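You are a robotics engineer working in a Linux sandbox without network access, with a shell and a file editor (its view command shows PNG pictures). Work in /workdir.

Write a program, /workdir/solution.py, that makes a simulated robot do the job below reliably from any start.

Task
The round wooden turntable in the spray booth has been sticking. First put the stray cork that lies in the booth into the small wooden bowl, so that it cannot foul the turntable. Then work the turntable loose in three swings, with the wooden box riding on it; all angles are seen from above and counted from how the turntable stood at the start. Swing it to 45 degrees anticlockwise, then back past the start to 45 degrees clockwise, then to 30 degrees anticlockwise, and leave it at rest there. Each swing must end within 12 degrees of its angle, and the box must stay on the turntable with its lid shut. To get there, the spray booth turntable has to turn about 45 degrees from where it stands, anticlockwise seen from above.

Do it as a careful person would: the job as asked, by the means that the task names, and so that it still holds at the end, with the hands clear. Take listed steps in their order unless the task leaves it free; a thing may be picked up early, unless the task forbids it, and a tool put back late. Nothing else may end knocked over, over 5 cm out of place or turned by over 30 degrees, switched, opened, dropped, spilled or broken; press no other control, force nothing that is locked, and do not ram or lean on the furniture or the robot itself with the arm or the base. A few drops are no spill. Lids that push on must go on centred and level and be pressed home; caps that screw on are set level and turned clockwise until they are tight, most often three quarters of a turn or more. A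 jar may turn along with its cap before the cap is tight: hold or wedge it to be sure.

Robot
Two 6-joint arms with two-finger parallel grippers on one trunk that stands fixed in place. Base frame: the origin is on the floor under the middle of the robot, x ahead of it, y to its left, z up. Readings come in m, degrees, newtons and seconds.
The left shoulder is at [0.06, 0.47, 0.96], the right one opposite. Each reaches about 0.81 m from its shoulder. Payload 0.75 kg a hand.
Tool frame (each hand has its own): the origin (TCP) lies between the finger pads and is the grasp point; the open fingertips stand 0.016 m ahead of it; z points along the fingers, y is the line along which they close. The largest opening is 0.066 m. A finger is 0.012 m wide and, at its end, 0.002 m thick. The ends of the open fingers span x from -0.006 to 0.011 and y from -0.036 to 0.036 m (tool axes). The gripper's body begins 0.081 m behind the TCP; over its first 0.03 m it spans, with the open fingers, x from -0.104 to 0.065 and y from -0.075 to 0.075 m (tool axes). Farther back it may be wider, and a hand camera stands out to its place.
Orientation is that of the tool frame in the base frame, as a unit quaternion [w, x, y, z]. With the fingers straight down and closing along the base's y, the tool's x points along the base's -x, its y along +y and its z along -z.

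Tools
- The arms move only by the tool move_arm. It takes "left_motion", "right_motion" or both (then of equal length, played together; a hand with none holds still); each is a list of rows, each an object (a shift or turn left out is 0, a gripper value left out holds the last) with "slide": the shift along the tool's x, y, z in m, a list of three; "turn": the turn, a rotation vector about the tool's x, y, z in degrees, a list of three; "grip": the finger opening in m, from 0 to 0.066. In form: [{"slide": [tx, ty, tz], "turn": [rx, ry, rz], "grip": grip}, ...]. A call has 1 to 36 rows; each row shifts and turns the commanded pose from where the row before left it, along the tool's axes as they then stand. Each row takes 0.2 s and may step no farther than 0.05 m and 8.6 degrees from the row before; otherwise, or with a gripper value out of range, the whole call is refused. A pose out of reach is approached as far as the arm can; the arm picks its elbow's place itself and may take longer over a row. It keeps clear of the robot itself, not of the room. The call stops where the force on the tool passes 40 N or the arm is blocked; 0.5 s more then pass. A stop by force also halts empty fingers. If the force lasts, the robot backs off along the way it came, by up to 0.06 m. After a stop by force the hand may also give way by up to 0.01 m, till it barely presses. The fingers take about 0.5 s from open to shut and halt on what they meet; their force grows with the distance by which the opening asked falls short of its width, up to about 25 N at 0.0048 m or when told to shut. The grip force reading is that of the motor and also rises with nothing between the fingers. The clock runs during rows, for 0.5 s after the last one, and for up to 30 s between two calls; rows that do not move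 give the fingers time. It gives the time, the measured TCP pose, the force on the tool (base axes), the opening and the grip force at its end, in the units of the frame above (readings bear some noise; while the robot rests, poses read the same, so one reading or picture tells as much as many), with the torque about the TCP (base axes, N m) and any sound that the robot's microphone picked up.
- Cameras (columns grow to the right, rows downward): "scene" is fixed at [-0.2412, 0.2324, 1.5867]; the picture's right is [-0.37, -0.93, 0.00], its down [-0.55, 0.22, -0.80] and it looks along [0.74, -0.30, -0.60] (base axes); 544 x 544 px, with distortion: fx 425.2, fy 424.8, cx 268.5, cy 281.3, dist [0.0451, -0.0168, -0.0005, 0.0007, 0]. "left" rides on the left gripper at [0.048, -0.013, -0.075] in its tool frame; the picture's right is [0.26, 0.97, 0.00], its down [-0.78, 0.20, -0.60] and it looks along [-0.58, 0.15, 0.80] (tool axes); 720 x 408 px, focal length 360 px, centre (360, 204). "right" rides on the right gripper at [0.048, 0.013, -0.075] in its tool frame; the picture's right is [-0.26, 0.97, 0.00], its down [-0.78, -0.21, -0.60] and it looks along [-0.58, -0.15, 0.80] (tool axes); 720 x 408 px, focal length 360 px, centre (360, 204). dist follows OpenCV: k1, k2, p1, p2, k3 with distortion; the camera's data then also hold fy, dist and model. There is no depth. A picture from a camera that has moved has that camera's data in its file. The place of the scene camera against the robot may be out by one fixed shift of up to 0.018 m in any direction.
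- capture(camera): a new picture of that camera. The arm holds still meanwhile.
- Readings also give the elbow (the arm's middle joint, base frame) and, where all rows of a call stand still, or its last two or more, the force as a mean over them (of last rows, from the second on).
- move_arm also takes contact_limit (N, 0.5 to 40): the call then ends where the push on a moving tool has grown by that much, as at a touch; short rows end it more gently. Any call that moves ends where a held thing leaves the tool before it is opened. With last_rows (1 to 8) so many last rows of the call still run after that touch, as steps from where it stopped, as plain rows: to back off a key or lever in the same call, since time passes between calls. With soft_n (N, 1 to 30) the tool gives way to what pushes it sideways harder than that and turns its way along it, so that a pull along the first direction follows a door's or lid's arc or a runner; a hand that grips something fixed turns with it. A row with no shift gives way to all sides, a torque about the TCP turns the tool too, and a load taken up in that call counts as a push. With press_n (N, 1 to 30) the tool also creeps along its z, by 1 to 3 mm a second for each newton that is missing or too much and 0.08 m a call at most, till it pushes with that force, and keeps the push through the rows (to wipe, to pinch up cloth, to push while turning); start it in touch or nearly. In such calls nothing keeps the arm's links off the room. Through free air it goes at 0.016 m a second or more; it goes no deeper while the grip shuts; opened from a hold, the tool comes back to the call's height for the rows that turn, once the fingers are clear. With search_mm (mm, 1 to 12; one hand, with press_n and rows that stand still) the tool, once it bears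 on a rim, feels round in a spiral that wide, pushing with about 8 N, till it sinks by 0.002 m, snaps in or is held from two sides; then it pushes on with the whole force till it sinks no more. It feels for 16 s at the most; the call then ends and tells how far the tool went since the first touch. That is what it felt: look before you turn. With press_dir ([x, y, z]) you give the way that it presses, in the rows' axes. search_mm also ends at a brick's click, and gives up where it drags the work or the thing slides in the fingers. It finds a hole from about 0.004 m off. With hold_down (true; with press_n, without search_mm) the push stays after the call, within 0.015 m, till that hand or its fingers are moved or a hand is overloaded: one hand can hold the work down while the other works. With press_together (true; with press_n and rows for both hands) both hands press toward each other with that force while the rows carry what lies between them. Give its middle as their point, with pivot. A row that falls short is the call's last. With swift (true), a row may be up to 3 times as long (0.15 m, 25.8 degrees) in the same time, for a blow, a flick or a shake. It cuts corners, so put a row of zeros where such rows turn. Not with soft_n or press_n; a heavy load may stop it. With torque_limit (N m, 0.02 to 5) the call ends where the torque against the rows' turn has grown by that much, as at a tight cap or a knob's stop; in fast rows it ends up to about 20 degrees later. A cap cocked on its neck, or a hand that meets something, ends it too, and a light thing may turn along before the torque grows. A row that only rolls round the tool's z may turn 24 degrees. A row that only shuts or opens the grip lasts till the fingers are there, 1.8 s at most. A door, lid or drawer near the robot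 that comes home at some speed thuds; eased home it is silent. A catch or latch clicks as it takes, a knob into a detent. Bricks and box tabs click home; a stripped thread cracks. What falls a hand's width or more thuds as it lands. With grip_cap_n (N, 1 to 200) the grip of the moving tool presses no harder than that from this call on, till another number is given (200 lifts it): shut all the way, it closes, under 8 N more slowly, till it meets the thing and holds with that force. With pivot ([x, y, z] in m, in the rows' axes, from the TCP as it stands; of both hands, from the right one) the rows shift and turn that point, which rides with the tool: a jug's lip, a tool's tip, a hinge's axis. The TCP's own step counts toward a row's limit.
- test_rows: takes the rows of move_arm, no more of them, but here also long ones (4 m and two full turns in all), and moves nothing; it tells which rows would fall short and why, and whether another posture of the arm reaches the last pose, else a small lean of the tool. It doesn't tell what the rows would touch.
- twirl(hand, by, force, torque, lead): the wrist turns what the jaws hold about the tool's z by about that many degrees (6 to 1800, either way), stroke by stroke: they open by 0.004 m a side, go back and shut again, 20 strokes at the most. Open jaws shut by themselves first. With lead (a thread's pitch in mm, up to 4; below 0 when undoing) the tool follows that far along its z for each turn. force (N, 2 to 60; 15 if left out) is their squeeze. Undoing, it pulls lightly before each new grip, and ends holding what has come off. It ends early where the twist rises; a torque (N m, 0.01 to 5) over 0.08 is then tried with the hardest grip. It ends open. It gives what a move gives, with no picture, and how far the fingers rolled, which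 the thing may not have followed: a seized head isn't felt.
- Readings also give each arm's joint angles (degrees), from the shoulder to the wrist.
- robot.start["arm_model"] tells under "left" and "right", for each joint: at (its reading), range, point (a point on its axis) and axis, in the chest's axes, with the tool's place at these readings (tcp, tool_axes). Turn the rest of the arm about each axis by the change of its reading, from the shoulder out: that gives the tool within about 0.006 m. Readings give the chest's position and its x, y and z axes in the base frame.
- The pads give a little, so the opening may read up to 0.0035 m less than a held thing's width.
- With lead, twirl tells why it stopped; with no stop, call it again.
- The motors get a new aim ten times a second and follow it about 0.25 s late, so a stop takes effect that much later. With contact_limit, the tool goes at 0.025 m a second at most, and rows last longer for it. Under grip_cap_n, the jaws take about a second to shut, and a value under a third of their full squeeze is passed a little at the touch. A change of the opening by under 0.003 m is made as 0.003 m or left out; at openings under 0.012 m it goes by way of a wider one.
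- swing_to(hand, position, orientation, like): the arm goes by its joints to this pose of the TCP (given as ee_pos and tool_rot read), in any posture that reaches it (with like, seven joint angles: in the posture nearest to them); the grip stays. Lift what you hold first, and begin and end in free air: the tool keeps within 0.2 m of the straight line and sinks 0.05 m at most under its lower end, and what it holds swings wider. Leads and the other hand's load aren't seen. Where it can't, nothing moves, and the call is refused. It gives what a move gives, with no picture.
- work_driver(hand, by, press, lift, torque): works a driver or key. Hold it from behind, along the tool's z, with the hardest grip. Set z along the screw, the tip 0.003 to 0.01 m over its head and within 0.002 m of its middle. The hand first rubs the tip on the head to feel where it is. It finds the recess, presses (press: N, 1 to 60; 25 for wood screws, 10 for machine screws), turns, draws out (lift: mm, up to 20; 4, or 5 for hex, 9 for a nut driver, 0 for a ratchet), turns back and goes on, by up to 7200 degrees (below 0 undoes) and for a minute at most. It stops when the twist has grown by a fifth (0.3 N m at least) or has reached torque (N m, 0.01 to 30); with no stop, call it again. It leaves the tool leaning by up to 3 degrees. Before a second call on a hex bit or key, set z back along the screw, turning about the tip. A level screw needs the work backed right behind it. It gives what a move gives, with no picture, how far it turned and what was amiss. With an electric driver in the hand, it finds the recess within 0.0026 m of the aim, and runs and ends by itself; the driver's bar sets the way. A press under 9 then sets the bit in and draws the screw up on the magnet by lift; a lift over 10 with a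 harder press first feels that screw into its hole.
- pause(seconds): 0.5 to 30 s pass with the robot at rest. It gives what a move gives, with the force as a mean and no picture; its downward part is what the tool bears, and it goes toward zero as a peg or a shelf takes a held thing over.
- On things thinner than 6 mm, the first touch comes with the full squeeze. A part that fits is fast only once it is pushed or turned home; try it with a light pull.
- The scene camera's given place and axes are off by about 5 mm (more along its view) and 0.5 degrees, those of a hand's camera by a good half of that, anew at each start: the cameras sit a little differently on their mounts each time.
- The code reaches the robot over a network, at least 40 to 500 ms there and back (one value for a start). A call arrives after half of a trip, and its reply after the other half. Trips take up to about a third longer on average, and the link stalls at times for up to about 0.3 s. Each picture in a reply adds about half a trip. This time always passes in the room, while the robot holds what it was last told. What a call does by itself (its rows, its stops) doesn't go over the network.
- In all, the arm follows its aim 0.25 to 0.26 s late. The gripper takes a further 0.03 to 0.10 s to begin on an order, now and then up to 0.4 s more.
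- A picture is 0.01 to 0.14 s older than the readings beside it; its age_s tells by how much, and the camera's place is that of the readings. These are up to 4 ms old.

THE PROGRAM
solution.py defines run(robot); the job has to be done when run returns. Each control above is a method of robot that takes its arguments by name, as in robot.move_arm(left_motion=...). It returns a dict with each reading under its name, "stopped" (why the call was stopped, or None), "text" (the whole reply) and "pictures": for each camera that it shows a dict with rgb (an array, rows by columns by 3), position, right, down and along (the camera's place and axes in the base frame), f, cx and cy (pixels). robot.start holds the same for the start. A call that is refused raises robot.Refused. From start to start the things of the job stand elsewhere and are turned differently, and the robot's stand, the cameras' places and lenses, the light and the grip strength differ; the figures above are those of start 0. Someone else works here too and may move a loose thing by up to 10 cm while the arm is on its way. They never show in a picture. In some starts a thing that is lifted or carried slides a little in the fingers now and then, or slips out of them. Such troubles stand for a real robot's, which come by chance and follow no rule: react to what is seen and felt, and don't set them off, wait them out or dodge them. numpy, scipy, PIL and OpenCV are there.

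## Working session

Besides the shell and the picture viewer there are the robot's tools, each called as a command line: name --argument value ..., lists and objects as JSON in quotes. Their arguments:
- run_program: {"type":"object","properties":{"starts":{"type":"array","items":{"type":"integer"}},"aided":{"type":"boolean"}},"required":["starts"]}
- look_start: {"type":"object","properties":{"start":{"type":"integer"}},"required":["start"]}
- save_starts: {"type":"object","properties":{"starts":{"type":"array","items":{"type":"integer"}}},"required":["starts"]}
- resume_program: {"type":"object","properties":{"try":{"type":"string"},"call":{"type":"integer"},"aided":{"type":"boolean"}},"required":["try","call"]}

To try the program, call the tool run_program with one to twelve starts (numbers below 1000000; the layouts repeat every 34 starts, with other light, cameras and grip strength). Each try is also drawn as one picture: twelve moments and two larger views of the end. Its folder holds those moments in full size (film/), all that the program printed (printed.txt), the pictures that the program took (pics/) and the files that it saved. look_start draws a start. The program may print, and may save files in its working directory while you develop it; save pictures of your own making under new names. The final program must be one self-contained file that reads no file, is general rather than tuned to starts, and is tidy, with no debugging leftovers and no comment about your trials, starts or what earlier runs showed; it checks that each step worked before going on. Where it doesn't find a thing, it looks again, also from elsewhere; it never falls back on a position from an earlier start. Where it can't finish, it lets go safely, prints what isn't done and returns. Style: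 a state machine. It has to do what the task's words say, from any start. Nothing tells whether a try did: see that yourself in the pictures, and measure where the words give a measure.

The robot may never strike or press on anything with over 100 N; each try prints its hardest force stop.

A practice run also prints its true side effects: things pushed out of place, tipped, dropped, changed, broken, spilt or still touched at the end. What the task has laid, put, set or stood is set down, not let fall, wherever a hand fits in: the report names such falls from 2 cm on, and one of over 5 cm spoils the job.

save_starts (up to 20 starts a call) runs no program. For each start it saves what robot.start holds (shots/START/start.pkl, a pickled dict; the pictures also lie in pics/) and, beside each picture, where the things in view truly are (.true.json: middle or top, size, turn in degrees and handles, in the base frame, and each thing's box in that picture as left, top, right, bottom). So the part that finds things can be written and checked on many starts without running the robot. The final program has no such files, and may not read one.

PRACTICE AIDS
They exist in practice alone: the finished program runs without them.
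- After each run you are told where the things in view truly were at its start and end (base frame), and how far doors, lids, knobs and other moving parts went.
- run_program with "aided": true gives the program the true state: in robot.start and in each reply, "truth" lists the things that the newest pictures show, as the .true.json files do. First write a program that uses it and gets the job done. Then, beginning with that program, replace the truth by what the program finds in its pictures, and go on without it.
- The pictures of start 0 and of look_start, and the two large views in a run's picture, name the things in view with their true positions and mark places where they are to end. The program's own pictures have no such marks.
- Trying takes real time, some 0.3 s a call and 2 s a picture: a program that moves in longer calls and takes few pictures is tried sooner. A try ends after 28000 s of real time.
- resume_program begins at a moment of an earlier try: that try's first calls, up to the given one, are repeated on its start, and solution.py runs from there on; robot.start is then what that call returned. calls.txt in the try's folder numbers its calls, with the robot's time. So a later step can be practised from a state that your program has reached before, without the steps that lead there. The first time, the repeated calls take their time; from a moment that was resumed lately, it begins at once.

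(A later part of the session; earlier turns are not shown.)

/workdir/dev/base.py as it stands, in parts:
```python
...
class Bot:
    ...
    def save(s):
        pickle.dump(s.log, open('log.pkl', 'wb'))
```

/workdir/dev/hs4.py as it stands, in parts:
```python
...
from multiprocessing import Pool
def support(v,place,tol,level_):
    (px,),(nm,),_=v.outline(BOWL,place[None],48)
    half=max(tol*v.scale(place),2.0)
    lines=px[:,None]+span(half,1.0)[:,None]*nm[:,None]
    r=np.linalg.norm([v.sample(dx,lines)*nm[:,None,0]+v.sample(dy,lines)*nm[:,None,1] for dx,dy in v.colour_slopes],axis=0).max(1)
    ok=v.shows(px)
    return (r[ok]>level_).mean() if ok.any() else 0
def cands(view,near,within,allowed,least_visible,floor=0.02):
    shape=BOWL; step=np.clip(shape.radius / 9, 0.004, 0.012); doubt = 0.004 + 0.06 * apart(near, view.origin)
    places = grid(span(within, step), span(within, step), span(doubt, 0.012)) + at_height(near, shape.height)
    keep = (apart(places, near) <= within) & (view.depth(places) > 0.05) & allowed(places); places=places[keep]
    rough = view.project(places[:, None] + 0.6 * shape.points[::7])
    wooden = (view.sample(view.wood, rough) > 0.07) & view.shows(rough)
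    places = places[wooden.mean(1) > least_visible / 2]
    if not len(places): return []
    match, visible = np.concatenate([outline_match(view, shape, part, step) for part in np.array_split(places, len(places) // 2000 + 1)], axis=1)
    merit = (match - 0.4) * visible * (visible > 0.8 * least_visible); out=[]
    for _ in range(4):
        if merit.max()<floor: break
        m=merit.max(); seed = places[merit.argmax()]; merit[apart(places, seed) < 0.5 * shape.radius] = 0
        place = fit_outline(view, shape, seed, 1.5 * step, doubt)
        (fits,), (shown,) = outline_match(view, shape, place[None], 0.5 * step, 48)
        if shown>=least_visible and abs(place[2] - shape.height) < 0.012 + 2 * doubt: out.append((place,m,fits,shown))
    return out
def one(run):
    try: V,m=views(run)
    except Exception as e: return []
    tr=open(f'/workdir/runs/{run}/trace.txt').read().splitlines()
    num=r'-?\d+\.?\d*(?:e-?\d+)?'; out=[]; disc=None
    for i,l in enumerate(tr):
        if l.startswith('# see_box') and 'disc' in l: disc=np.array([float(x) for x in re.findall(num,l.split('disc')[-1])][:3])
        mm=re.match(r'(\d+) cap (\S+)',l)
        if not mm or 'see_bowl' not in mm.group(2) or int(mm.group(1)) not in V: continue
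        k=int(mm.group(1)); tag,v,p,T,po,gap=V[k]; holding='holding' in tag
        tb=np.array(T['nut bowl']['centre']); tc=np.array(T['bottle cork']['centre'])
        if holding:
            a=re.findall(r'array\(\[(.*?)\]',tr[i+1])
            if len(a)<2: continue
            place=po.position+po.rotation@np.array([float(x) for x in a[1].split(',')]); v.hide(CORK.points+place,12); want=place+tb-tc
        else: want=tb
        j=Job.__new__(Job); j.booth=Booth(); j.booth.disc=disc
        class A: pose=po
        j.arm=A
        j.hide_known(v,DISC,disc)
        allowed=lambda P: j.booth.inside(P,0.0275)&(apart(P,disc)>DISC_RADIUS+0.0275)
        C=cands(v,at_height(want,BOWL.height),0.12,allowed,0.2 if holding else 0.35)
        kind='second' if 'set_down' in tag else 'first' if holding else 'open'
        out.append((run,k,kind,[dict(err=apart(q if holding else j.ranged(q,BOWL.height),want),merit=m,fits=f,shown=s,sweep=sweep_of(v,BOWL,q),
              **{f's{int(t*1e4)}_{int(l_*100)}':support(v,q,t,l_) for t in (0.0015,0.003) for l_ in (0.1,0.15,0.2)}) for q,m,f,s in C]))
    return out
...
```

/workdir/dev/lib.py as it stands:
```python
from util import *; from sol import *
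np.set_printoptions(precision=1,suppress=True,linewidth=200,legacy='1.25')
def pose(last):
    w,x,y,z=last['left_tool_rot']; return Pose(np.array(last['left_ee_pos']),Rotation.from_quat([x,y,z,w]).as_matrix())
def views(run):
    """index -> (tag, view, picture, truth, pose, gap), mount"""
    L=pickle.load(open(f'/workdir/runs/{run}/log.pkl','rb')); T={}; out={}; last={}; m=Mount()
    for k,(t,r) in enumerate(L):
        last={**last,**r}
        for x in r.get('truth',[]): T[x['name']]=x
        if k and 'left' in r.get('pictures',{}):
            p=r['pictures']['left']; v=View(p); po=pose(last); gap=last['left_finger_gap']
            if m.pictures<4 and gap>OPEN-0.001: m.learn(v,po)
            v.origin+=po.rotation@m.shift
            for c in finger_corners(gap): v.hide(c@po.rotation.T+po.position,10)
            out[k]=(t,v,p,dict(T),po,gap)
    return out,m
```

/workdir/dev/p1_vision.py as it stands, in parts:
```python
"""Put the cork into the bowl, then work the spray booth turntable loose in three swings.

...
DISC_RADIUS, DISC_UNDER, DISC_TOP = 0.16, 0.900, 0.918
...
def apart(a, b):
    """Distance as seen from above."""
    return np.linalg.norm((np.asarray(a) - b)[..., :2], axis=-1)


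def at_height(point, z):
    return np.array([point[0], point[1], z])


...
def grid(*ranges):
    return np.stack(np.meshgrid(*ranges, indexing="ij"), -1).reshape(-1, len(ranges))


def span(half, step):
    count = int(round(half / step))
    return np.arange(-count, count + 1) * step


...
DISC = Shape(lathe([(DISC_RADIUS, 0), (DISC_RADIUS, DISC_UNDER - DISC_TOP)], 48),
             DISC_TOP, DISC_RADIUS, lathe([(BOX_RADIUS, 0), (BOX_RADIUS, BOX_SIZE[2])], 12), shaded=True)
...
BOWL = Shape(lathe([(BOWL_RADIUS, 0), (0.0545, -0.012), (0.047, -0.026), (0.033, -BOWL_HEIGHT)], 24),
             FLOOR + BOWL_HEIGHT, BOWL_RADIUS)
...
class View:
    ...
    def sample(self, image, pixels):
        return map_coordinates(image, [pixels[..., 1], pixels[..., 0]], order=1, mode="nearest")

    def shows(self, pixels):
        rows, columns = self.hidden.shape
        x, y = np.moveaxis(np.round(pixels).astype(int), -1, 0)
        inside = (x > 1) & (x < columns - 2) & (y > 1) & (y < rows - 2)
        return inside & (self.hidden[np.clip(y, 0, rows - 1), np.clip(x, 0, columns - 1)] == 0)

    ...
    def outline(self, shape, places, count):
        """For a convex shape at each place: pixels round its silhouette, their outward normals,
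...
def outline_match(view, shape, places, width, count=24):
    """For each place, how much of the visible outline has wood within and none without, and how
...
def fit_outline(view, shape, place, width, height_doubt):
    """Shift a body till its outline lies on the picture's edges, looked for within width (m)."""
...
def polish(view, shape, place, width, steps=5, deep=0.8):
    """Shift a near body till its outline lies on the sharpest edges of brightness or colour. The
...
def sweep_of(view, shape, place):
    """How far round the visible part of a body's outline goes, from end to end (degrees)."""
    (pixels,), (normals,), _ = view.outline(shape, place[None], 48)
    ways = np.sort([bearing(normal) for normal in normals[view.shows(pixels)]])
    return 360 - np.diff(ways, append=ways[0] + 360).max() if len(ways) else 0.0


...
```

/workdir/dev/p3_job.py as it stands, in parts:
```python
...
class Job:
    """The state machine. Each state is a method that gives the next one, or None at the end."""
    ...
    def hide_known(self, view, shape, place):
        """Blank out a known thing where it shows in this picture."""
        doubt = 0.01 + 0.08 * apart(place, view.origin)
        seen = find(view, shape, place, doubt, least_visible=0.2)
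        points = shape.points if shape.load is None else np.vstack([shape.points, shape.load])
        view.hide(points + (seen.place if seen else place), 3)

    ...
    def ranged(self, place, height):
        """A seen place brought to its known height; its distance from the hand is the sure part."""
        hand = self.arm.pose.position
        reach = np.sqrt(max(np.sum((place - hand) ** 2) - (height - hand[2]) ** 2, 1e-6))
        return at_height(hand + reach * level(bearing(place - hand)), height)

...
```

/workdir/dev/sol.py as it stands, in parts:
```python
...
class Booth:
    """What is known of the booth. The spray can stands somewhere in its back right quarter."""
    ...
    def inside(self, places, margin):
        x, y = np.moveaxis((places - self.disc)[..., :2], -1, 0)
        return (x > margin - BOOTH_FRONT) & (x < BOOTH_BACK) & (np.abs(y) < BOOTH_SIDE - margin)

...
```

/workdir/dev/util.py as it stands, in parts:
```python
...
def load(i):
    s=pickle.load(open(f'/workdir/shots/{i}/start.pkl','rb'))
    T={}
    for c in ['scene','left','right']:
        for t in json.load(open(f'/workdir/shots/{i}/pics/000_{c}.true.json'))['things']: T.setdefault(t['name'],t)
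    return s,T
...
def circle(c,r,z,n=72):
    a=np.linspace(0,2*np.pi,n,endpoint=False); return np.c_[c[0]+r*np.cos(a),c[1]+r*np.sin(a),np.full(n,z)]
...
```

View /workdir/pics/a.png

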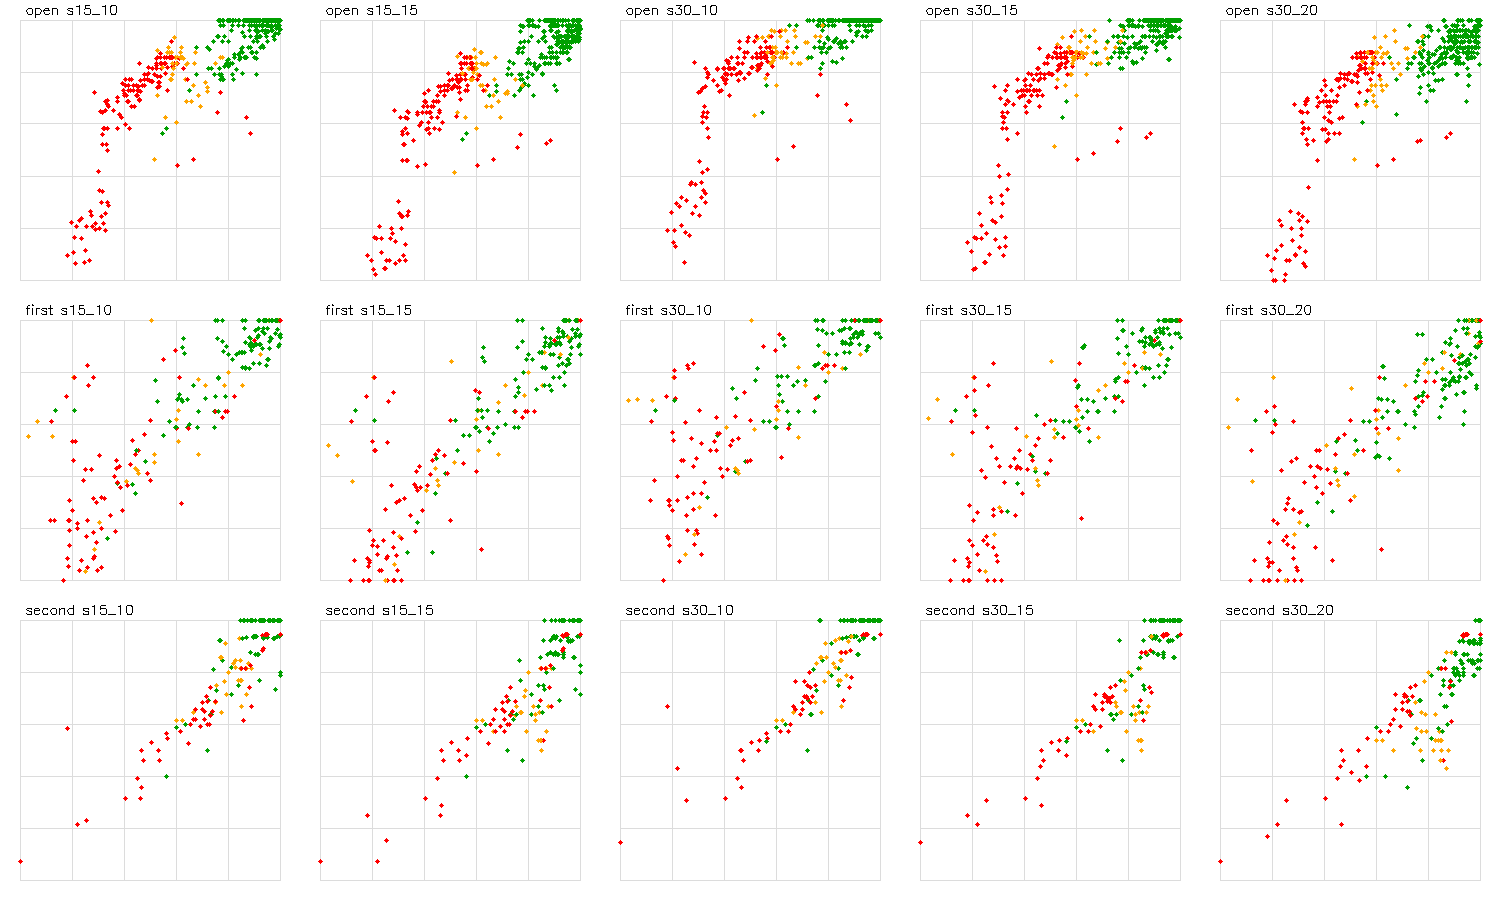

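```bash
cd /workdir/dev; python3 - <<'EOF'
import pickle,glob,collections,numpy as np
S=collections.Counter()
for f in sorted(glob.glob('/workdir/runs/0[12]*/log.pkl')):
    L=pickle.load(open(f,'rb'))
    for t,r in L[:16]:
        for x in r.get('truth',[]):
            if x['name'] in('nut bowl','bottle cork'): S[(x['name'],tuple(x['size']))]+=1
print(S)
R=pickle.load(open('hs4.pkl','rb'))
for run,k,kind,C in R:
    if kind=='second': continue
    ok=[c for c in C if c['fits']>0.6 and c['merit']>=0.06]
    b=max(ok,key=lambda c:(c['fits']-0.4)*c['shown']) if ok else None
    if b is None or b['fits']<0.8 or b['err']>0.015:
        print(run,k,kind,'NONE' if b is None else '',' | '.join('%s e%2.0f m%.2f f%.2f v%.2f w%3.0f s%.2f'%('*' if c is b else ' ',c['err']*1000,c['merit'],c['fits'],c['shown'],c['sweep'],c['s30_15']) for c in C[:3]))
EOF
```

```text
Counter({('bottle cork', (0.032, 0.032, 0.03)): 1056, ('nut bowl', (0.116, 0.113, 0.037)): 1056})
011_start17 13 open  * e 3 m0.30 f0.76 v0.96 w311 s0.91 |   e 5 m0.07 f0.68 v0.96 w311 s0.83 |   e 4 m0.04 f0.77 v0.96 w311 s0.89
011_start17 39 open  * e 4 m0.28 f0.77 v0.96 w311 s0.91 |   e26 m0.14 f0.37 v0.96 w334 s0.56
011_start20 13 open  * e17 m0.55 f0.71 v0.92 w311 s0.89 |   e19 m0.16 f0.64 v0.94 w319 s0.87 |   e20 m0.09 f0.63 v0.94 w319 s0.87
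012_start19 13 open    e12 m0.52 f0.79 v0.92 w300 s0.91 | * e11 m0.27 f0.80 v0.92 w300 s0.93 |   e18 m0.26 f0.72 v0.94 w322 s0.85
012_start19 35 open    e10 m0.56 f0.75 v1.00 w338 s0.88 |   e14 m0.31 f0.72 v1.00 w338 s0.83 | * e 9 m0.23 f0.77 v0.98 w338 s0.88
012_start4 51 first  * e10 m0.20 f0.67 v0.31 w210 s0.69 |   e12 m0.08 f0.63 v0.33 w210 s0.62 |   e 4 m0.04 f0.76 v0.31 w240 s0.78
012_start9 14 open    e 7 m0.46 f0.76 v1.00 w337 s0.94 | * e 6 m0.28 f0.78 v1.00 w337 s0.94 |   e 8 m0.05 f0.76 v1.00 w337 s0.94
013_start38 56 first    e 8 m0.20 f0.65 v0.35 w251 s0.65 | * e 3 m0.07 f0.75 v0.35 w251 s0.71 |   e27 m0.06 f0.50 v0.21 w251 s0.62
014_start34 30 first NONE 
014_start34 32 first  * e18 m0.16 f0.99 v0.25 w 90 s1.00
014_start37 28 first NONE 
014_start37 30 first  * e17 m0.15 f1.00 v0.23 w 86 s1.00
014_start39 32 first NONE   e81 m0.09 f0.26 v0.42 w169 s0.00 |   e44 m0.08 f0.29 v0.44 w180 s0.00
014_start39 34 first NONE   e16 m0.05 f0.51 v0.40 w161 s0.84 |   e34 m0.04 f0.19 v0.29 w214 s0.05
014_start39 36 first NONE   e19 m0.11 f0.25 v0.62 w202 s0.03 |   e136 m0.10 f0.31 v0.42 w188 s0.00 |   e104 m0.10 f0.29 v0.40 w180 s0.10
014_start39 65 first  * e 3 m0.11 f0.75 v0.40 w281 s0.77 |   e10 m0.08 f0.43 v0.33 w206 s0.47 |   e73 m0.03 f0.22 v0.21 w 94 s0.10
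014_start39 76 open    e 3 m0.32 f0.78 v0.88 w266 s0.98 | * e 3 m0.18 f0.78 v0.88 w266 s0.98 |   e 4 m0.06 f0.78 v0.88 w266 s0.98
014_start42 30 first NONE 
014_start42 34 first NONE 
014_start42 36 first    e19 m0.18 f0.86 v0.29 w202 s0.81 | * e16 m0.10 f0.92 v0.27 w206 s0.87 |   e23 m0.10 f0.71 v0.29 w199 s0.75
014_start48 40 first  * e18 m0.23 f0.95 v0.40 w169 s1.00 |   e14 m0.20 f0.95 v0.40 w169 s1.00 |   e 6 m0.13 f0.95 v0.38 w161 s1.00
015_start3401 58 first    e13 m0.20 f0.94 v0.29 w112 s1.00 | * e19 m0.15 f0.96 v0.29 w112 s1.00 |   e79 m0.03 f0.23 v0.40 w225 s0.04
015_start3413 29 first  * e 3 m0.17 f0.78 v0.33 w248 s1.00 |   e16 m0.08 f0.03 v0.56 w229 s0.62 |   e 3 m0.05 f0.76 v0.33 w248 s1.00
015_start3417 13 open    e 5 m0.33 f0.72 v0.98 w334 s0.92 |   e47 m0.10 f0.41 v0.94 w285 s0.67 | * e 4 m0.08 f0.74 v0.98 w334 s0.94
015_start3417 39 open  * e 4 m0.27 f0.77 v0.92 w307 s0.98 |   e49 m0.14 f0.36 v0.90 w270 s0.67 |   e 3 m0.03 f0.77 v0.92 w292 s0.98
015_start3419 33 first  * e 4 m0.23 f0.61 v0.40 w296 s0.57 |   e38 m0.08 f0.27 v0.67 w292 s0.52 |   e13 m0.06 f0.37 v0.48 w292 s0.37
017_start6811 13 open  * e17 m0.55 f0.60 v0.98 w338 s0.71 |   e 9 m0.30 f0.55 v0.94 w338 s0.62
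017_start6811 45 open  * e17 m0.56 f0.64 v1.00 w338 s0.79 |   e 6 m0.32 f0.56 v0.98 w338 s0.69 |   e29 m0.09 f0.61 v0.96 w315 s0.87
017_start6820 14 open  * e17 m0.55 f0.67 v1.00 w334 s0.88 |   e19 m0.26 f0.62 v1.00 w334 s0.85 |   e19 m0.11 f0.62 v1.00 w334 s0.85
017_start6820 48 open  * e13 m0.60 f0.68 v1.00 w334 s0.88 |   e16 m0.18 f0.62 v1.00 w334 s0.88 |   e17 m0.16 f0.60 v1.00 w334 s0.85
019_start24 14 open    e29 m0.49 f0.32 v0.88 w259 s0.64 | * e37 m0.35 f0.67 v0.85 w289 s0.49 |   e48 m0.19 f0.45 v0.81 w240 s0.77
019_start24 31 first  * e11 m0.15 f0.75 v0.31 w240 s0.65 |   e28 m0.08 f0.49 v0.38 w292 s0.41 |   e 7 m0.05 f0.80 v0.31 w236 s0.87
019_start24 35 first  * e32 m0.18 f1.00 v0.27 w135 s1.00 |   e32 m0.10 f1.00 v0.27 w135 s1.00 |   e30 m0.08 f1.00 v0.27 w135 s1.00
019_start24 39 first  * e55 m0.12 f1.00 v0.21 w120 s1.00 |   e58 m0.09 f0.90 v0.21 w120 s0.92
020_start24 31 first  * e 5 m0.19 f0.76 v0.33 w262 s0.71 |   e15 m0.11 f0.21 v0.33 w225 s0.65 |   e 7 m0.05 f0.79 v0.33 w262 s0.76
020_start24 33 first NONE   e 7 m0.15 f0.45 v0.54 w232 s0.63 |   e43 m0.12 f0.60 v0.52 w191 s0.77 |   e67 m0.09 f0.12 v0.35 w172 s0.61
020_start24 35 first  * e32 m0.18 f0.80 v0.35 w202 s0.76 |   e32 m0.18 f0.79 v0.35 w202 s0.76 |   e30 m0.06 f0.83 v0.33 w202 s0.82
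020_start24 40 first    e 6 m0.17 f0.75 v0.31 w255 s0.76 |   e89 m0.12 f0.24 v0.54 w202 s0.42 |   e19 m0.11 f0.07 v0.46 w195 s0.70
020_start24 46 first  * e12 m0.16 f0.61 v0.35 w292 s0.75 |   e28 m0.11 f0.20 v0.42 w225 s0.57 |   e14 m0.06 f0.60 v0.29 w274 s0.59
020_start24 59 open  * e 9 m0.56 f0.78 v1.00 w334 s0.81 |   e45 m0.24 f0.57 v1.00 w334 s0.79 |   e10 m0.16 f0.77 v1.00 w334 s0.81
020_start58 13 open    e13 m0.44 f0.80 v0.83 w244 s0.88 | * e33 m0.42 f0.87 v0.81 w255 s0.55 |   e46 m0.25 f0.51 v0.79 w236 s0.79
020_start58 33 first  * e 7 m0.12 f0.78 v0.40 w206 s0.96 |   e63 m0.06 f0.38 v0.31 w120 s0.50 |   e57 m0.03 f0.26 v0.21 w146 s0.17
020_start58 37 first  * e 8 m0.11 f0.76 v0.48 w180 s0.93 |   e49 m0.06 f0.26 v0.31 w124 s0.75 |   e49 m0.05 f0.19 v0.31 w188 s0.29
020_start84 41 open  * e11 m0.54 f0.73 v0.90 w292 s1.00 |   e19 m0.16 f0.59 v0.90 w292 s0.95 |   e23 m0.12 f0.55 v0.90 w292 s0.93
020_start92 13 open    e35 m0.46 f0.33 v0.88 w278 s0.67 | * e32 m0.46 f0.89 v0.79 w236 s0.56 |   e51 m0.19 f0.50 v0.81 w236 s0.79
020_start92 17 open NONE   e27 m0.44 f0.31 v0.83 w244 s0.70 |   e47 m0.25 f0.34 v0.83 w247 s0.75 |   e47 m0.12 f0.46 v0.81 w251 s0.79
020_start92 19 open    e40 m0.51 f0.54 v0.94 w300 s0.83 | * e31 m0.44 f0.76 v0.92 w319 s0.53 |   e46 m0.18 f0.53 v0.94 w300 s0.80
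020_start92 43 first  * e 5 m0.20 f0.63 v0.52 w278 s0.90 |   e15 m0.09 f0.14 v0.50 w221 s0.65 |   e26 m0.06 f0.37 v0.31 w232 s0.25
020_start92 47 first  * e 6 m0.20 f0.63 v0.58 w202 s0.89 |   e59 m0.10 f0.21 v0.35 w150 s0.78 |   e 7 m0.09 f0.62 v0.58 w202 s0.89
020_start92 59 open  * e11 m0.54 f0.78 v0.96 w334 s0.88 |   e12 m0.32 f0.77 v0.96 w334 s0.85 |   e46 m0.24 f0.53 v0.94 w300 s0.80
```

```bash
cd /workdir/dev; python3 - <<'EOF'
s=open('hs4.py').read()
a=s.index('        place = fit_outline(view, shape, seed'); b=s.index('def one(run)')
s=s[:a]+'''        for name,fn in VAR.items():
            place=fn(view,seed,step,doubt)
            (fits,), (shown,) = outline_match(view, shape, place[None], 0.5 * step, 48)
            if shown>=least_visible and abs(place[2] - shape.height) < 0.012 + 2 * doubt: out.append((place,m,fits,shown,name))
    return out
def by_match(view,place,step):
    for half in (step,step/2):
        P=place+grid(*[span(half,half/2)]*3)
        m,vis=outline_match(view,BOWL,P,half/1.5,48)
        place=P[m.argmax()]
    return place
SH=BOWL._replace(shaded=True)
VAR=dict(v0=lambda v,s,st,d: fit_outline(v,BOWL,s,1.5*st,d),
         wood=lambda v,s,st,d: fit_outline(v,SH,s,1.5*st,d),
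         narrow=lambda v,s,st,d: fit_outline(v,BOWL,s,0.8*st,d),
         woodn=lambda v,s,st,d: fit_outline(v,SH,s,0.8*st,d),
         seed=lambda v,s,st,d: s,
         match=lambda v,s,st,d: by_match(v,s,st))
'''+s[b:]
a=s.index("sweep=sweep_of(v,BOWL,q),"); b=s.index("    return out\nruns=")
s=s[:a]+"sweep=sweep_of(v,BOWL,q),var=n) for q,m,f,s,n in C]))\n"+s[b:]
s=s.replace('floor=0.02','floor=0.06').replace('hs4.pkl','hs5.pkl').replace("        if l.startswith('# see_box')","        if l.startswith('fake bowl'): break\n        if l.startswith('# see_box')")
open('hs5.py','w').write(s)
EOF
time python3 hs5.py; cat > hq.py <<'EOF'
import pickle,numpy as np
R=pickle.load(open('/workdir/dev/hs5.pkl','rb'))
names=sorted({c['var'] for x in R for c in x[3]})
for kind in ('open','first','second'):
    print(kind)
    for combo in [(n,) for n in names]+[('v0','wood'),('v0','woodn'),('narrow','woodn'),('v0','match')]:
      for rank in ('old','fit'):
        E=[];F=[];none=0
        for run,k,kd,C in R:
            if kd!=kind: continue
            ok=[c for c in C if c['var'] in combo and c['fits']>0.6]
            if not ok: none+=1; continue
            b=max(ok,key=(lambda c:(c['fits']-0.4)*c['shown']) if rank=='old' else (lambda c:(c['fits']-0.6)*c['shown'])); E.append(b['err']*1000); F.append(b['fits'])
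        E=np.array(E)
        if rank=='old': print('  %-16s none %2d  err median %4.1f p90 %4.1f max %4.1f  >15: %2d >25: %2d  fits p10 %.2f'%('+'.join(combo),none,np.median(E),np.percentile(E,90),E.max(),(E>15).sum(),(E>25).sum(),np.percentile(F,10)))
EOF
python3 hq.py
```

```text
open
  match            none  0  err median  5.9 p90 11.6 max 39.7  >15:  7 >25:  5  fits p10 0.84
  narrow           none  0  err median  6.0 p90 11.7 max 31.3  >15:  5 >25:  4  fits p10 0.81
  seed             none 32  err median 10.7 p90 20.2 max 41.0  >15: 30 >25:  4  fits p10 0.64
  v0               none  1  err median  6.0 p90 11.7 max 37.2  >15:  8 >25:  4  fits p10 0.78
  wood             none  0  err median  6.0 p90 14.0 max 34.0  >15:  7 >25:  5  fits p10 0.80
  woodn            none  0  err median  6.5 p90 15.5 max 38.8  >15: 17 >25:  5  fits p10 0.77
  v0+wood          none  0  err median  5.8 p90 11.5 max 34.0  >15:  4 >25:  4  fits p10 0.81
  v0+woodn         none  0  err median  6.0 p90 11.5 max 33.6  >15:  7 >25:  4  fits p10 0.81
  narrow+woodn     none  0  err median  5.9 p90 12.0 max 33.6  >15:  7 >25:  3  fits p10 0.81
  v0+match         none  0  err median  5.4 p90 10.6 max 39.7  >15:  5 >25:  5  fits p10 0.84
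first
  match            none  0  err median  3.6 p90 23.6 max 61.4  >15: 12 >25:  5  fits p10 0.75
  narrow           none  4  err median  3.8 p90 14.5 max 57.5  >15:  6 >25:  4  fits p10 0.73
  seed             none 28  err median  0.0 p90 26.1 max 57.9  >15:  5 >25:  5  fits p10 0.63
  v0               none  1  err median  3.4 p90 14.5 max 55.2  >15:  5 >25:  3  fits p10 0.75
  wood             none  2  err median  4.0 p90 13.8 max 42.9  >15:  4 >25:  3  fits p10 0.71
  woodn            none  1  err median  4.2 p90 20.0 max 57.2  >15: 12 >25:  6  fits p10 0.71
  v0+wood          none  0  err median  3.2 p90 14.6 max 55.2  >15:  6 >25:  4  fits p10 0.75
  v0+woodn         none  0  err median  3.5 p90 19.8 max 55.2  >15: 10 >25:  4  fits p10 0.76
  narrow+woodn     none  1  err median  4.0 p90 19.8 max 57.2  >15: 10 >25:  5  fits p10 0.73
  v0+match         none  0  err median  3.6 p90 23.4 max 61.4  >15:  9 >25:  5  fits p10 0.77
second
  match            none  0  err median 14.1 p90 52.0 max 94.7  >15: 27 >25: 14  fits p10 0.81
  narrow           none  3  err median  9.8 p90 50.2 max 117.7  >15: 19 >25: 11  fits p10 0.73
  seed             none 19  err median 12.8 p90 53.4 max 90.4  >15: 16 >25: 13  fits p10 0.63
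  v0               none  2  err median  8.9 p90 40.1 max 86.7  >15: 16 >25:  9  fits p10 0.75
  wood             none  3  err median  9.0 p90 37.5 max 83.9  >15: 12 >25:  9  fits p10 0.77
  woodn            none  4  err median 10.4 p90 38.1 max 117.3  >15: 15 >25: 10  fits p10 0.76
  v0+wood          none  2  err median  8.9 p90 41.0 max 83.9  >15: 12 >25:  9  fits p10 0.77
  v0+woodn         none  2  err median  9.2 p90 41.2 max 86.7  >15: 13 >25: 10  fits p10 0.76
  narrow+woodn     none  3  err median  9.7 p90 37.8 max 117.3  >15: 16 >25: 10  fits p10 0.76
  v0+match         none  0  err median  8.7 p90 52.0 max 94.7  >15: 18 >25: 11  fits p10 0.86
real	0m35.366s
user	1m5.569s
sys	0m3.281s
```

```bash
cd /workdir/dev; cat > hv2.py <<'EOF'
import sys,re
from lib import *
from PIL import Image, ImageDraw
src=open('hs5.py').read(); exec(src[src.index('def support'):src.index('def one(run)')])
items=[a.split(':') for a in sys.argv[1:]]
W,H=720,408
im=Image.new('RGB',(W*2,H*len(items))); cache={}
for row,(run,k) in enumerate(items):
    k=int(k)
    if run not in cache: cache[run]=views(run)[0]
    tag,v,p,T,po,gap=cache[run][k]
    tb=np.array(T['nut bowl']['centre']); disc=at_height(T['spray booth turntable']['centre'],DISC_TOP)
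    j=Job.__new__(Job); j.booth=Booth(); j.booth.disc=disc
    class A: pose=po
    j.arm=A; j.hide_known(v,DISC,disc)
    allowed=lambda P: j.booth.inside(P,0.0275)&(apart(P,disc)>DISC_RADIUS+0.0275)
    C=cands(v,at_height(tb,BOWL.height),0.12,allowed,0.35)
    rgb=(255*(v.rgb/255)**0.7).astype(np.uint8).copy(); wood=cv2.cvtColor(np.clip(v.wood/0.25*255,0,255).astype(np.uint8),cv2.COLOR_GRAY2RGB)
    wood[v.hidden>0,2]=160
    for (q,m,f,s,n),col in zip([c for c in C if c[4]=='v0'],((255,0,0),(0,255,0),(0,128,255),(255,255,0))):
        print(run,k,col,(q*1000).round(),'ranged',(j.ranged(q,BOWL.height)*1000).round(),'true',tb*1000,'m%.2f f%.2f v%.2f'%(m,f,s))
        for x in v.outline(BOWL,q[None],48)[0][0]:
            for a_ in (rgb,wood): cv2.circle(a_,tuple(np.clip(x,-999,9999).astype(int).tolist()),1,col,-1)
    for c,a_ in enumerate((rgb,wood)): im.paste(Image.fromarray(a_),(c*W,row*H))
im.save('/workdir/pics/a.png')
EOF
python3 hv2.py 019_start24:14 020_start92:17 020_start92:19
```

```text
019_start24 14 (255, 0, 0) [642. -40. 910.] ranged [641. -40. 909.] true [633. -12. 891.] m0.49 f0.32 v0.88
019_start24 14 (0, 255, 0) [617.   2. 929.] ranged [602.   9. 909.] true [633. -12. 891.] m0.35 f0.67 v0.85
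019_start24 14 (0, 128, 255) [668. -36. 899.] ranged [673. -39. 909.] true [633. -12. 891.] m0.19 f0.45 v0.81
019_start24 14 (255, 255, 0) [666. -35. 900.] ranged [671. -38. 909.] true [633. -12. 891.] m0.07 f0.46 v0.81
020_start92 17 (255, 0, 0) [640. -40. 915.] ranged [638. -38. 909.] true [633. -12. 891.] m0.44 f0.31 v0.83
020_start92 17 (0, 255, 0) [651. -51. 902.] ranged [655. -53. 909.] true [633. -12. 891.] m0.25 f0.34 v0.83
020_start92 17 (0, 128, 255) [668. -37. 902.] ranged [671. -39. 909.] true [633. -12. 891.] m0.12 f0.46 v0.81
020_start92 17 (255, 255, 0) [652. -28. 910.] ranged [651. -28. 909.] true [633. -12. 891.] m0.07 f0.56 v0.81
020_start92 19 (255, 0, 0) [660. -31. 899.] ranged [665. -35. 909.] true [633. -12. 891.] m0.51 f0.54 v0.94
020_start92 19 (0, 255, 0) [621.   0. 924.] ranged [609.   8. 909.] true [633. -12. 891.] m0.44 f0.76 v0.92
020_start92 19 (0, 128, 255) [664. -33. 896.] ranged [671. -38. 909.] true [633. -12. 891.] m0.18 f0.53 v0.94
```

View /workdir/pics/a.png

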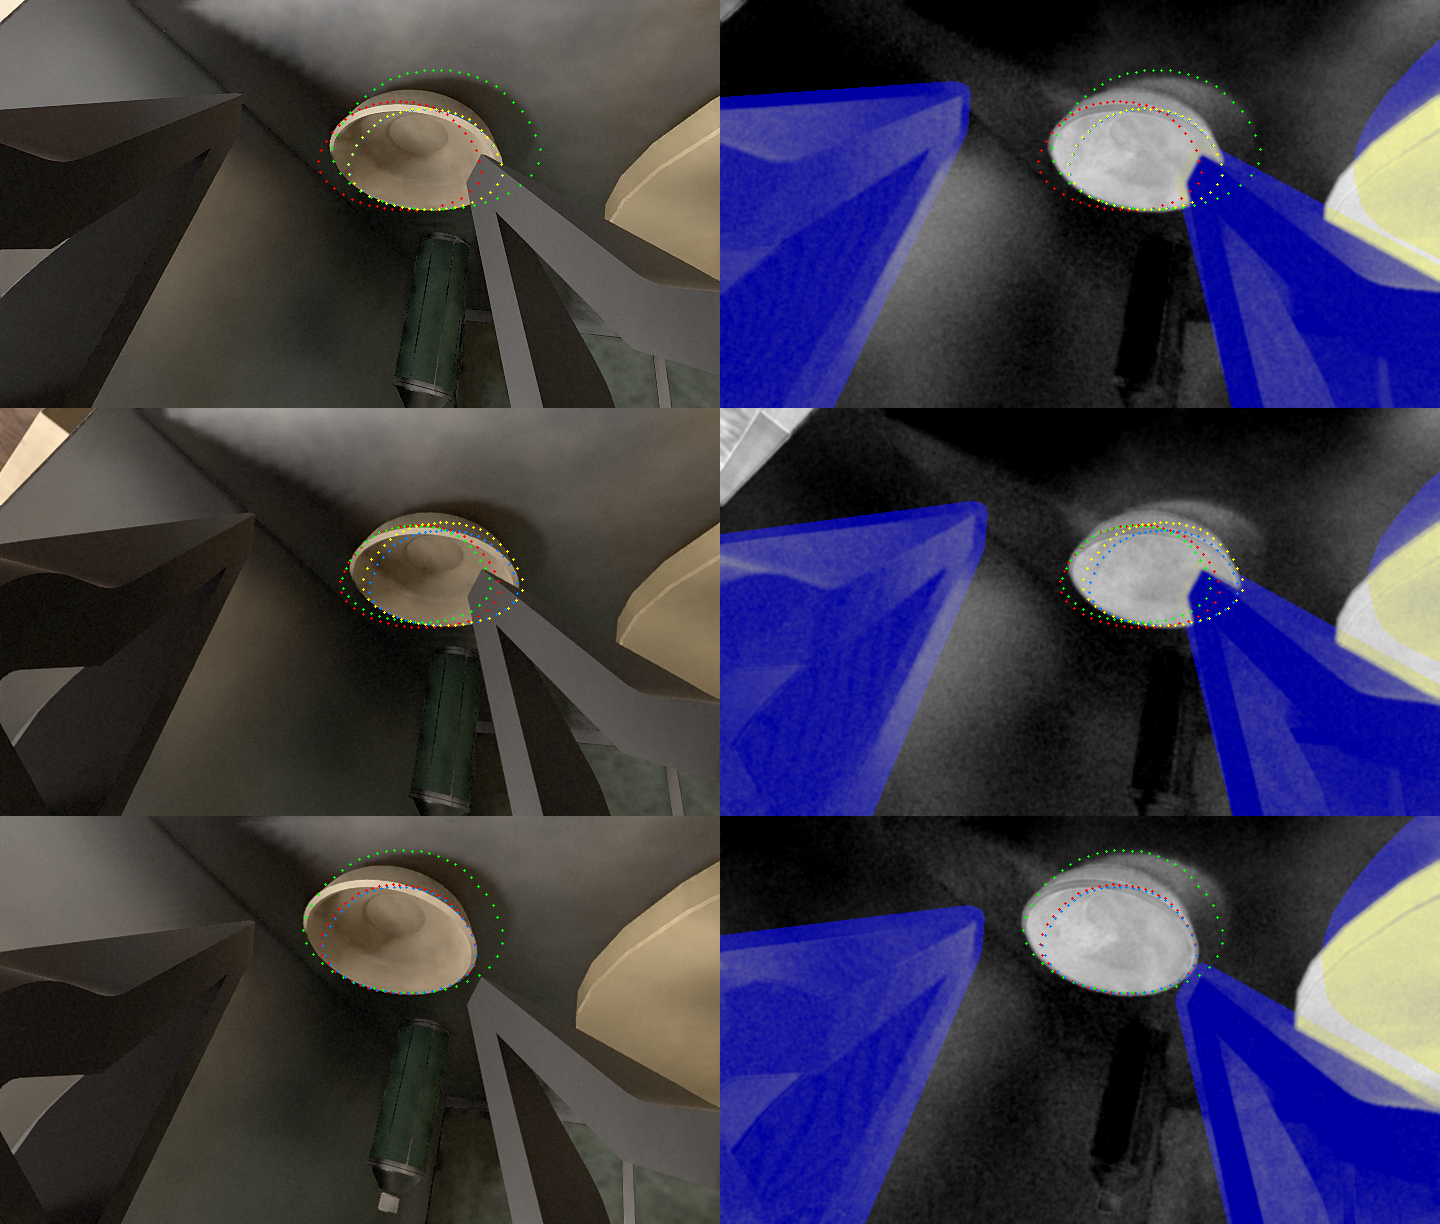

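```bash
cd /workdir/dev; python3 - <<'EOF'
s=open('hs5.py').read()
a=s.index('VAR=dict('); b=s.index('def one(run)')
s=s[:a]+'''def sharp(v,place):
    pixels,normals,_=v.outline(BOWL,place[None],48)
    rises=[v.sample(dx,pixels)*normals[...,0]+v.sample(dy,pixels)*normals[...,1] for dx,dy in v.colour_slopes]
    return np.where(v.shows(pixels),np.tanh(np.linalg.norm(rises,axis=0)/0.08),0.6).mean()
VAR=dict(v0=lambda v,s,st,d: fit_outline(v,BOWL,s,1.5*st,d),
         pol=lambda v,s,st,d: polish(v,BOWL,s,0.009)[0],
         fitpol=lambda v,s,st,d: polish(v,BOWL,fit_outline(v,BOWL,s,1.5*st,d),0.009)[0])
'''+s[b:]
s=s.replace("var=n)","var=n,sharp=sharp(v,q),sup=support(v,q,0.0015,0.15))").replace('hs5.pkl','hs6.pkl')
open('hs6.py','w').write(s)
EOF
time python3 hs6.py; cat > hq.py <<'EOF'
import pickle,numpy as np
R=pickle.load(open('/workdir/dev/hs6.pkl','rb'))
rules={'fits':(lambda c:c['fits']>0.6,lambda c:(c['fits']-0.4)*c['shown']),
       'sharp':(lambda c:c['fits']>0.45,lambda c:c['sharp']),
       'both':(lambda c:c['fits']>0.45,lambda c:c['sharp']+0.3*(c['fits']-0.4)*c['shown'])}
for kind in ('open','first','second'):
    print(kind)
    for combo in [('v0',),('pol',),('fitpol',),('pol','fitpol'),('v0','pol')]:
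      for rn,(okf,key) in rules.items():
        E=[];F=[];none=0
        for run,k,kd,C in R:
            if kd!=kind: continue
            ok=[c for c in C if c['var'] in combo and okf(c)]
            if not ok: none+=1; continue
            b=max(ok,key=key); E.append(b['err']*1000); F.append(b['sharp'])
        E=np.array(E)
        print('  %-12s %-6s none %2d  err median %4.1f p90 %4.1f max %4.1f  >15: %2d >25: %2d  sharp min %.2f p10 %.2f'%('+'.join(combo),rn,none,np.median(E),np.percentile(E,90),E.max(),(E>15).sum(),(E>25).sum(),min(F),np.percentile(F,10)))
EOF
python3 hq.py
```

```text
open
  v0           fits   none  1  err median  6.0 p90 11.7 max 37.2  >15:  8 >25:  4  sharp min 0.61 p10 0.77
  v0           sharp  none  0  err median  6.0 p90 12.6 max 46.8  >15: 12 >25:  6  sharp min 0.62 p10 0.79
  v0           both   none  0  err median  6.1 p90 12.6 max 46.8  >15: 10 >25:  6  sharp min 0.62 p10 0.79
  pol          fits   none  0  err median  6.0 p90 13.3 max 33.0  >15:  9 >25:  3  sharp min 0.72 p10 0.84
  pol          sharp  none  0  err median  6.0 p90 13.1 max 26.3  >15:  6 >25:  1  sharp min 0.76 p10 0.84
  pol          both   none  0  err median  6.0 p90 13.1 max 26.3  >15:  6 >25:  1  sharp min 0.76 p10 0.84
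  fitpol       fits   none  0  err median  5.9 p90 12.5 max 25.9  >15:  5 >25:  1  sharp min 0.74 p10 0.84
  fitpol       sharp  none  0  err median  6.0 p90 13.0 max 16.3  >15:  5 >25:  0  sharp min 0.76 p10 0.84
  fitpol       both   none  0  err median  6.0 p90 13.0 max 16.3  >15:  4 >25:  0  sharp min 0.76 p10 0.84
  pol+fitpol   fits   none  0  err median  5.9 p90 12.4 max 33.0  >15:  6 >25:  3  sharp min 0.72 p10 0.84
  pol+fitpol   sharp  none  0  err median  6.2 p90 13.3 max 16.3  >15:  5 >25:  0  sharp min 0.76 p10 0.84
  pol+fitpol   both   none  0  err median  5.9 p90 13.0 max 16.1  >15:  3 >25:  0  sharp min 0.76 p10 0.84
  v0+pol       fits   none  0  err median  5.9 p90 12.4 max 32.5  >15:  4 >25:  2  sharp min 0.72 p10 0.83
  v0+pol       sharp  none  0  err median  6.0 p90 13.1 max 16.3  >15:  5 >25:  0  sharp min 0.76 p10 0.84
  v0+pol       both   none  0  err median  6.0 p90 12.8 max 16.3  >15:  5 >25:  0  sharp min 0.76 p10 0.84
first
  v0           fits   none  1  err median  3.4 p90 14.5 max 55.2  >15:  5 >25:  3  sharp min 0.58 p10 0.63
  v0           sharp  none  0  err median  3.7 p90 12.7 max 57.8  >15:  6 >25:  4  sharp min 0.58 p10 0.63
  v0           both   none  0  err median  3.7 p90 12.7 max 55.2  >15:  6 >25:  4  sharp min 0.58 p10 0.63
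  pol          fits   none  1  err median  4.3 p90 15.1 max 75.0  >15:  7 >25:  4  sharp min 0.59 p10 0.67
  pol          sharp  none  0  err median  4.6 p90 14.5 max 75.1  >15:  6 >25:  3  sharp min 0.64 p10 0.68
  pol          both   none  0  err median  4.6 p90 14.5 max 55.1  >15:  6 >25:  3  sharp min 0.64 p10 0.68
  fitpol       fits   none  0  err median  4.1 p90 13.3 max 66.7  >15:  6 >25:  4  sharp min 0.65 p10 0.67
  fitpol       sharp  none  0  err median  4.1 p90 12.9 max 66.7  >15:  6 >25:  4  sharp min 0.65 p10 0.67
  fitpol       both   none  0  err median  4.1 p90 12.9 max 66.7  >15:  6 >25:  4  sharp min 0.65 p10 0.67
  pol+fitpol   fits   none  0  err median  4.0 p90 15.9 max 55.1  >15:  7 >25:  5  sharp min 0.59 p10 0.67
  pol+fitpol   sharp  none  0  err median  4.1 p90 13.0 max 66.7  >15:  6 >25:  4  sharp min 0.65 p10 0.68
  pol+fitpol   both   none  0  err median  4.0 p90 13.0 max 66.7  >15:  6 >25:  4  sharp min 0.65 p10 0.68
  v0+pol       fits   none  1  err median  3.4 p90 14.5 max 55.2  >15:  5 >25:  3  sharp min 0.59 p10 0.65
  v0+pol       sharp  none  0  err median  4.3 p90 13.0 max 75.1  >15:  5 >25:  3  sharp min 0.64 p10 0.68
  v0+pol       both   none  0  err median  4.2 p90 12.1 max 55.1  >15:  5 >25:  3  sharp min 0.64 p10 0.68
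second
  v0           fits   none  2  err median  8.9 p90 40.1 max 86.7  >15: 16 >25:  9  sharp min 0.57 p10 0.61
  v0           sharp  none  2  err median 10.8 p90 45.3 max 113.6  >15: 19 >25:  9  sharp min 0.58 p10 0.62
  v0           both   none  2  err median 10.8 p90 45.3 max 113.6  >15: 19 >25:  9  sharp min 0.57 p10 0.62
  pol          fits   none  2  err median  9.6 p90 51.6 max 97.4  >15: 19 >25: 15  sharp min 0.55 p10 0.63
  pol          sharp  none  1  err median  9.3 p90 42.8 max 97.4  >15: 16 >25: 11  sharp min 0.63 p10 0.64
  pol          both   none  1  err median  9.3 p90 42.8 max 97.4  >15: 16 >25: 11  sharp min 0.63 p10 0.64
  fitpol       fits   none  2  err median  9.1 p90 45.3 max 97.0  >15: 19 >25: 10  sharp min 0.63 p10 0.64
  fitpol       sharp  none  2  err median  9.0 p90 44.0 max 97.0  >15: 18 >25: 10  sharp min 0.64 p10 0.65
  fitpol       both   none  2  err median  9.0 p90 45.3 max 97.0  >15: 18 >25: 10  sharp min 0.64 p10 0.65
  pol+fitpol   fits   none  1  err median  9.0 p90 46.6 max 97.0  >15: 20 >25: 13  sharp min 0.58 p10 0.64
  pol+fitpol   sharp  none  1  err median  9.4 p90 43.1 max 97.0  >15: 18 >25: 10  sharp min 0.64 p10 0.65
  pol+fitpol   both   none  1  err median  9.2 p90 42.7 max 97.0  >15: 16 >25: 10  sharp min 0.64 p10 0.65
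  v0+pol       fits   none  1  err median  8.7 p90 45.5 max 97.4  >15: 17 >25: 12  sharp min 0.57 p10 0.60
  v0+pol       sharp  none  1  err median 10.2 p90 42.8 max 97.4  >15: 19 >25: 11  sharp min 0.63 p10 0.65
  v0+pol       both   none  1  err median  9.4 p90 42.8 max 97.4  >15: 16 >25: 10  sharp min 0.62 p10 0.65
real	2m0.541s
user	3m40.103s
sys	0m17.481s
```

```bash
cd /workdir/dev; python3 - <<'EOF'
import pickle,numpy as np
R=pickle.load(open('/workdir/dev/hs6.pkl','rb'))
key=lambda c:c['sharp']+0.3*(c['fits']-0.4)*c['shown']
for kind in ('open','first'):
  for run,k,kd,C in R:
    if kd!=kind: continue
    ok=[c for c in C if c['var']=='fitpol' and c['fits']>0.45]
    b=max(ok,key=key)
    if b['err']>0.0125 or b['fits']<0.62 or (kind=='first' and (b['sup']<0.8 or b['sweep']<186)):
        print(kind,run,k,' | '.join('%s e%2.0f f%.2f v%.2f w%3.0f sh%.2f su%.2f'%('*' if c is b else ' ',c['err']*1000,c['fits'],c['shown'],c['sweep'],c['sharp'],c['sup']) for c in sorted(ok,key=key)[::-1][:2]))
EOF
```

```text
open 011_start20 13 * e14 f1.00 v0.90 w285 sh0.93 su0.98 |   e14 f1.00 v0.90 w285 sh0.93 su0.98
open 011_start20 51 * e13 f1.00 v1.00 w334 sh0.94 su1.00 |   e13 f1.00 v1.00 w334 sh0.94 su1.00
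open 012_start15 35 * e14 f0.99 v0.58 w225 sh0.83 su1.00 |   e14 f0.99 v0.58 w225 sh0.83 su1.00
open 012_start15 37 * e14 f0.99 v0.60 w229 sh0.84 su1.00 |   e14 f0.98 v0.60 w229 sh0.83 su1.00
open 012_start15 39 * e13 f0.99 v0.62 w259 sh0.85 su1.00 |   e15 f0.98 v0.62 w259 sh0.85 su1.00
open 012_start4 36 * e15 f0.93 v0.73 w281 sh0.86 su0.97 |   e15 f0.94 v0.73 w281 sh0.85 su0.97
open 013_start49 13 * e14 f0.98 v1.00 w338 sh0.94 su1.00 |   e12 f0.98 v1.00 w338 sh0.94 su1.00
open 013_start49 35 * e16 f0.98 v0.65 w259 sh0.85 su1.00 |   e15 f0.97 v0.65 w259 sh0.85 su1.00
open 014_start42 13 * e13 f0.98 v1.00 w334 sh0.99 su1.00 |   e13 f0.98 v1.00 w334 sh0.99 su1.00
open 015_start3401 43 * e15 f0.65 v0.90 w334 sh0.76 su0.79 |   e16 f0.80 v0.73 w300 sh0.74 su0.79
open 017_start6820 14 * e14 f0.99 v0.92 w292 sh0.93 su0.96 |   e15 f0.99 v0.92 w292 sh0.93 su0.96
open 017_start6820 48 * e14 f1.00 v1.00 w334 sh0.96 su0.96 |   e14 f1.00 v1.00 w334 sh0.96 su0.96
open 020_start24 14 * e15 f0.74 v0.85 w259 sh0.81 su0.74 |   e11 f0.82 v0.88 w262 sh0.78 su0.79
open 020_start58 13 * e14 f0.79 v0.81 w244 sh0.80 su0.85 |   e26 f0.88 v0.79 w236 sh0.77 su0.56
open 020_start92 13 * e14 f0.76 v0.83 w244 sh0.81 su0.80 |   e16 f0.73 v0.83 w244 sh0.81 su0.80
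open 020_start92 17 * e16 f0.74 v0.85 w255 sh0.84 su0.80 |   e15 f0.75 v0.85 w255 sh0.84 su0.80
open 020_start92 59 * e16 f0.73 v0.96 w315 sh0.86 su0.77 |   e15 f0.74 v0.96 w315 sh0.86 su0.77
first 012_start2 53 * e 3 f0.99 v0.58 w172 sh0.82 su0.96 |   e 3 f0.99 v0.58 w172 sh0.82 su0.96
first 012_start7 50 * e 3 f0.93 v0.42 w285 sh0.69 su0.77 |   e 3 f0.94 v0.42 w281 sh0.69 su0.82
first 012_start9 55 * e 9 f0.75 v0.29 w255 sh0.66 su0.71 |   e53 f0.51 v0.29 w105 sh0.60 su0.62
first 013_start38 56 * e 2 f0.88 v0.35 w281 sh0.68 su0.68 |   e 1 f0.83 v0.38 w262 sh0.66 su0.67
first 015_start3401 58 * e18 f0.95 v0.29 w112 sh0.71 su1.00 |   e 8 f0.95 v0.27 w112 sh0.71 su0.93
first 015_start3402 32 * e 4 f0.80 v0.35 w266 sh0.69 su0.67 |   e 8 f0.64 v0.35 w266 sh0.66 su0.65
first 015_start3419 33 * e 1 f0.83 v0.38 w285 sh0.66 su0.59
first 016_start3401 36 * e 5 f0.90 v0.31 w172 sh0.73 su0.94 |   e 5 f0.89 v0.31 w172 sh0.73 su0.94
first 019_start24 35 * e33 f1.00 v0.27 w135 sh0.70 su1.00 |   e33 f1.00 v0.27 w135 sh0.70 su1.00
first 019_start24 39 * e67 f0.91 v0.23 w124 sh0.70 su0.93 |   e67 f0.91 v0.23 w124 sh0.70 su0.93
first 020_start24 31 * e 3 f0.71 v0.35 w278 sh0.68 su0.70 |   e20 f0.52 v0.42 w165 sh0.64 su0.73
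first 020_start24 33 * e45 f0.66 v0.50 w191 sh0.72 su0.80 |   e24 f0.49 v0.48 w188 sh0.70 su0.71
first 020_start24 35 * e37 f0.76 v0.31 w206 sh0.65 su0.67 |   e39 f0.76 v0.29 w210 sh0.65 su0.60
first 020_start24 37 * e13 f1.00 v0.25 w180 sh0.66 su0.87 |   e13 f1.00 v0.25 w184 sh0.66 su0.87
first 020_start24 40 * e19 f0.65 v0.42 w266 sh0.68 su0.78 |   e19 f0.65 v0.40 w266 sh0.68 su0.78
first 020_start24 46 * e 8 f0.65 v0.35 w296 sh0.65 su0.65 |   e46 f0.50 v0.46 w169 sh0.64 su0.61
first 020_start58 37 * e 9 f0.75 v0.50 w180 sh0.78 su0.89 |   e58 f0.54 v0.27 w 71 sh0.67 su0.85
first 020_start65 33 * e 3 f0.87 v0.29 w232 sh0.71 su0.75 |   e 3 f0.87 v0.29 w232 sh0.71 su0.75
first 020_start84 30 * e 7 f0.93 v0.35 w176 sh0.76 su0.95 |   e 6 f0.93 v0.35 w172 sh0.76 su0.95
first 020_start92 47 * e 9 f0.60 v0.58 w202 sh0.76 su0.86 |   e 9 f0.60 v0.58 w202 sh0.75 su0.86
```

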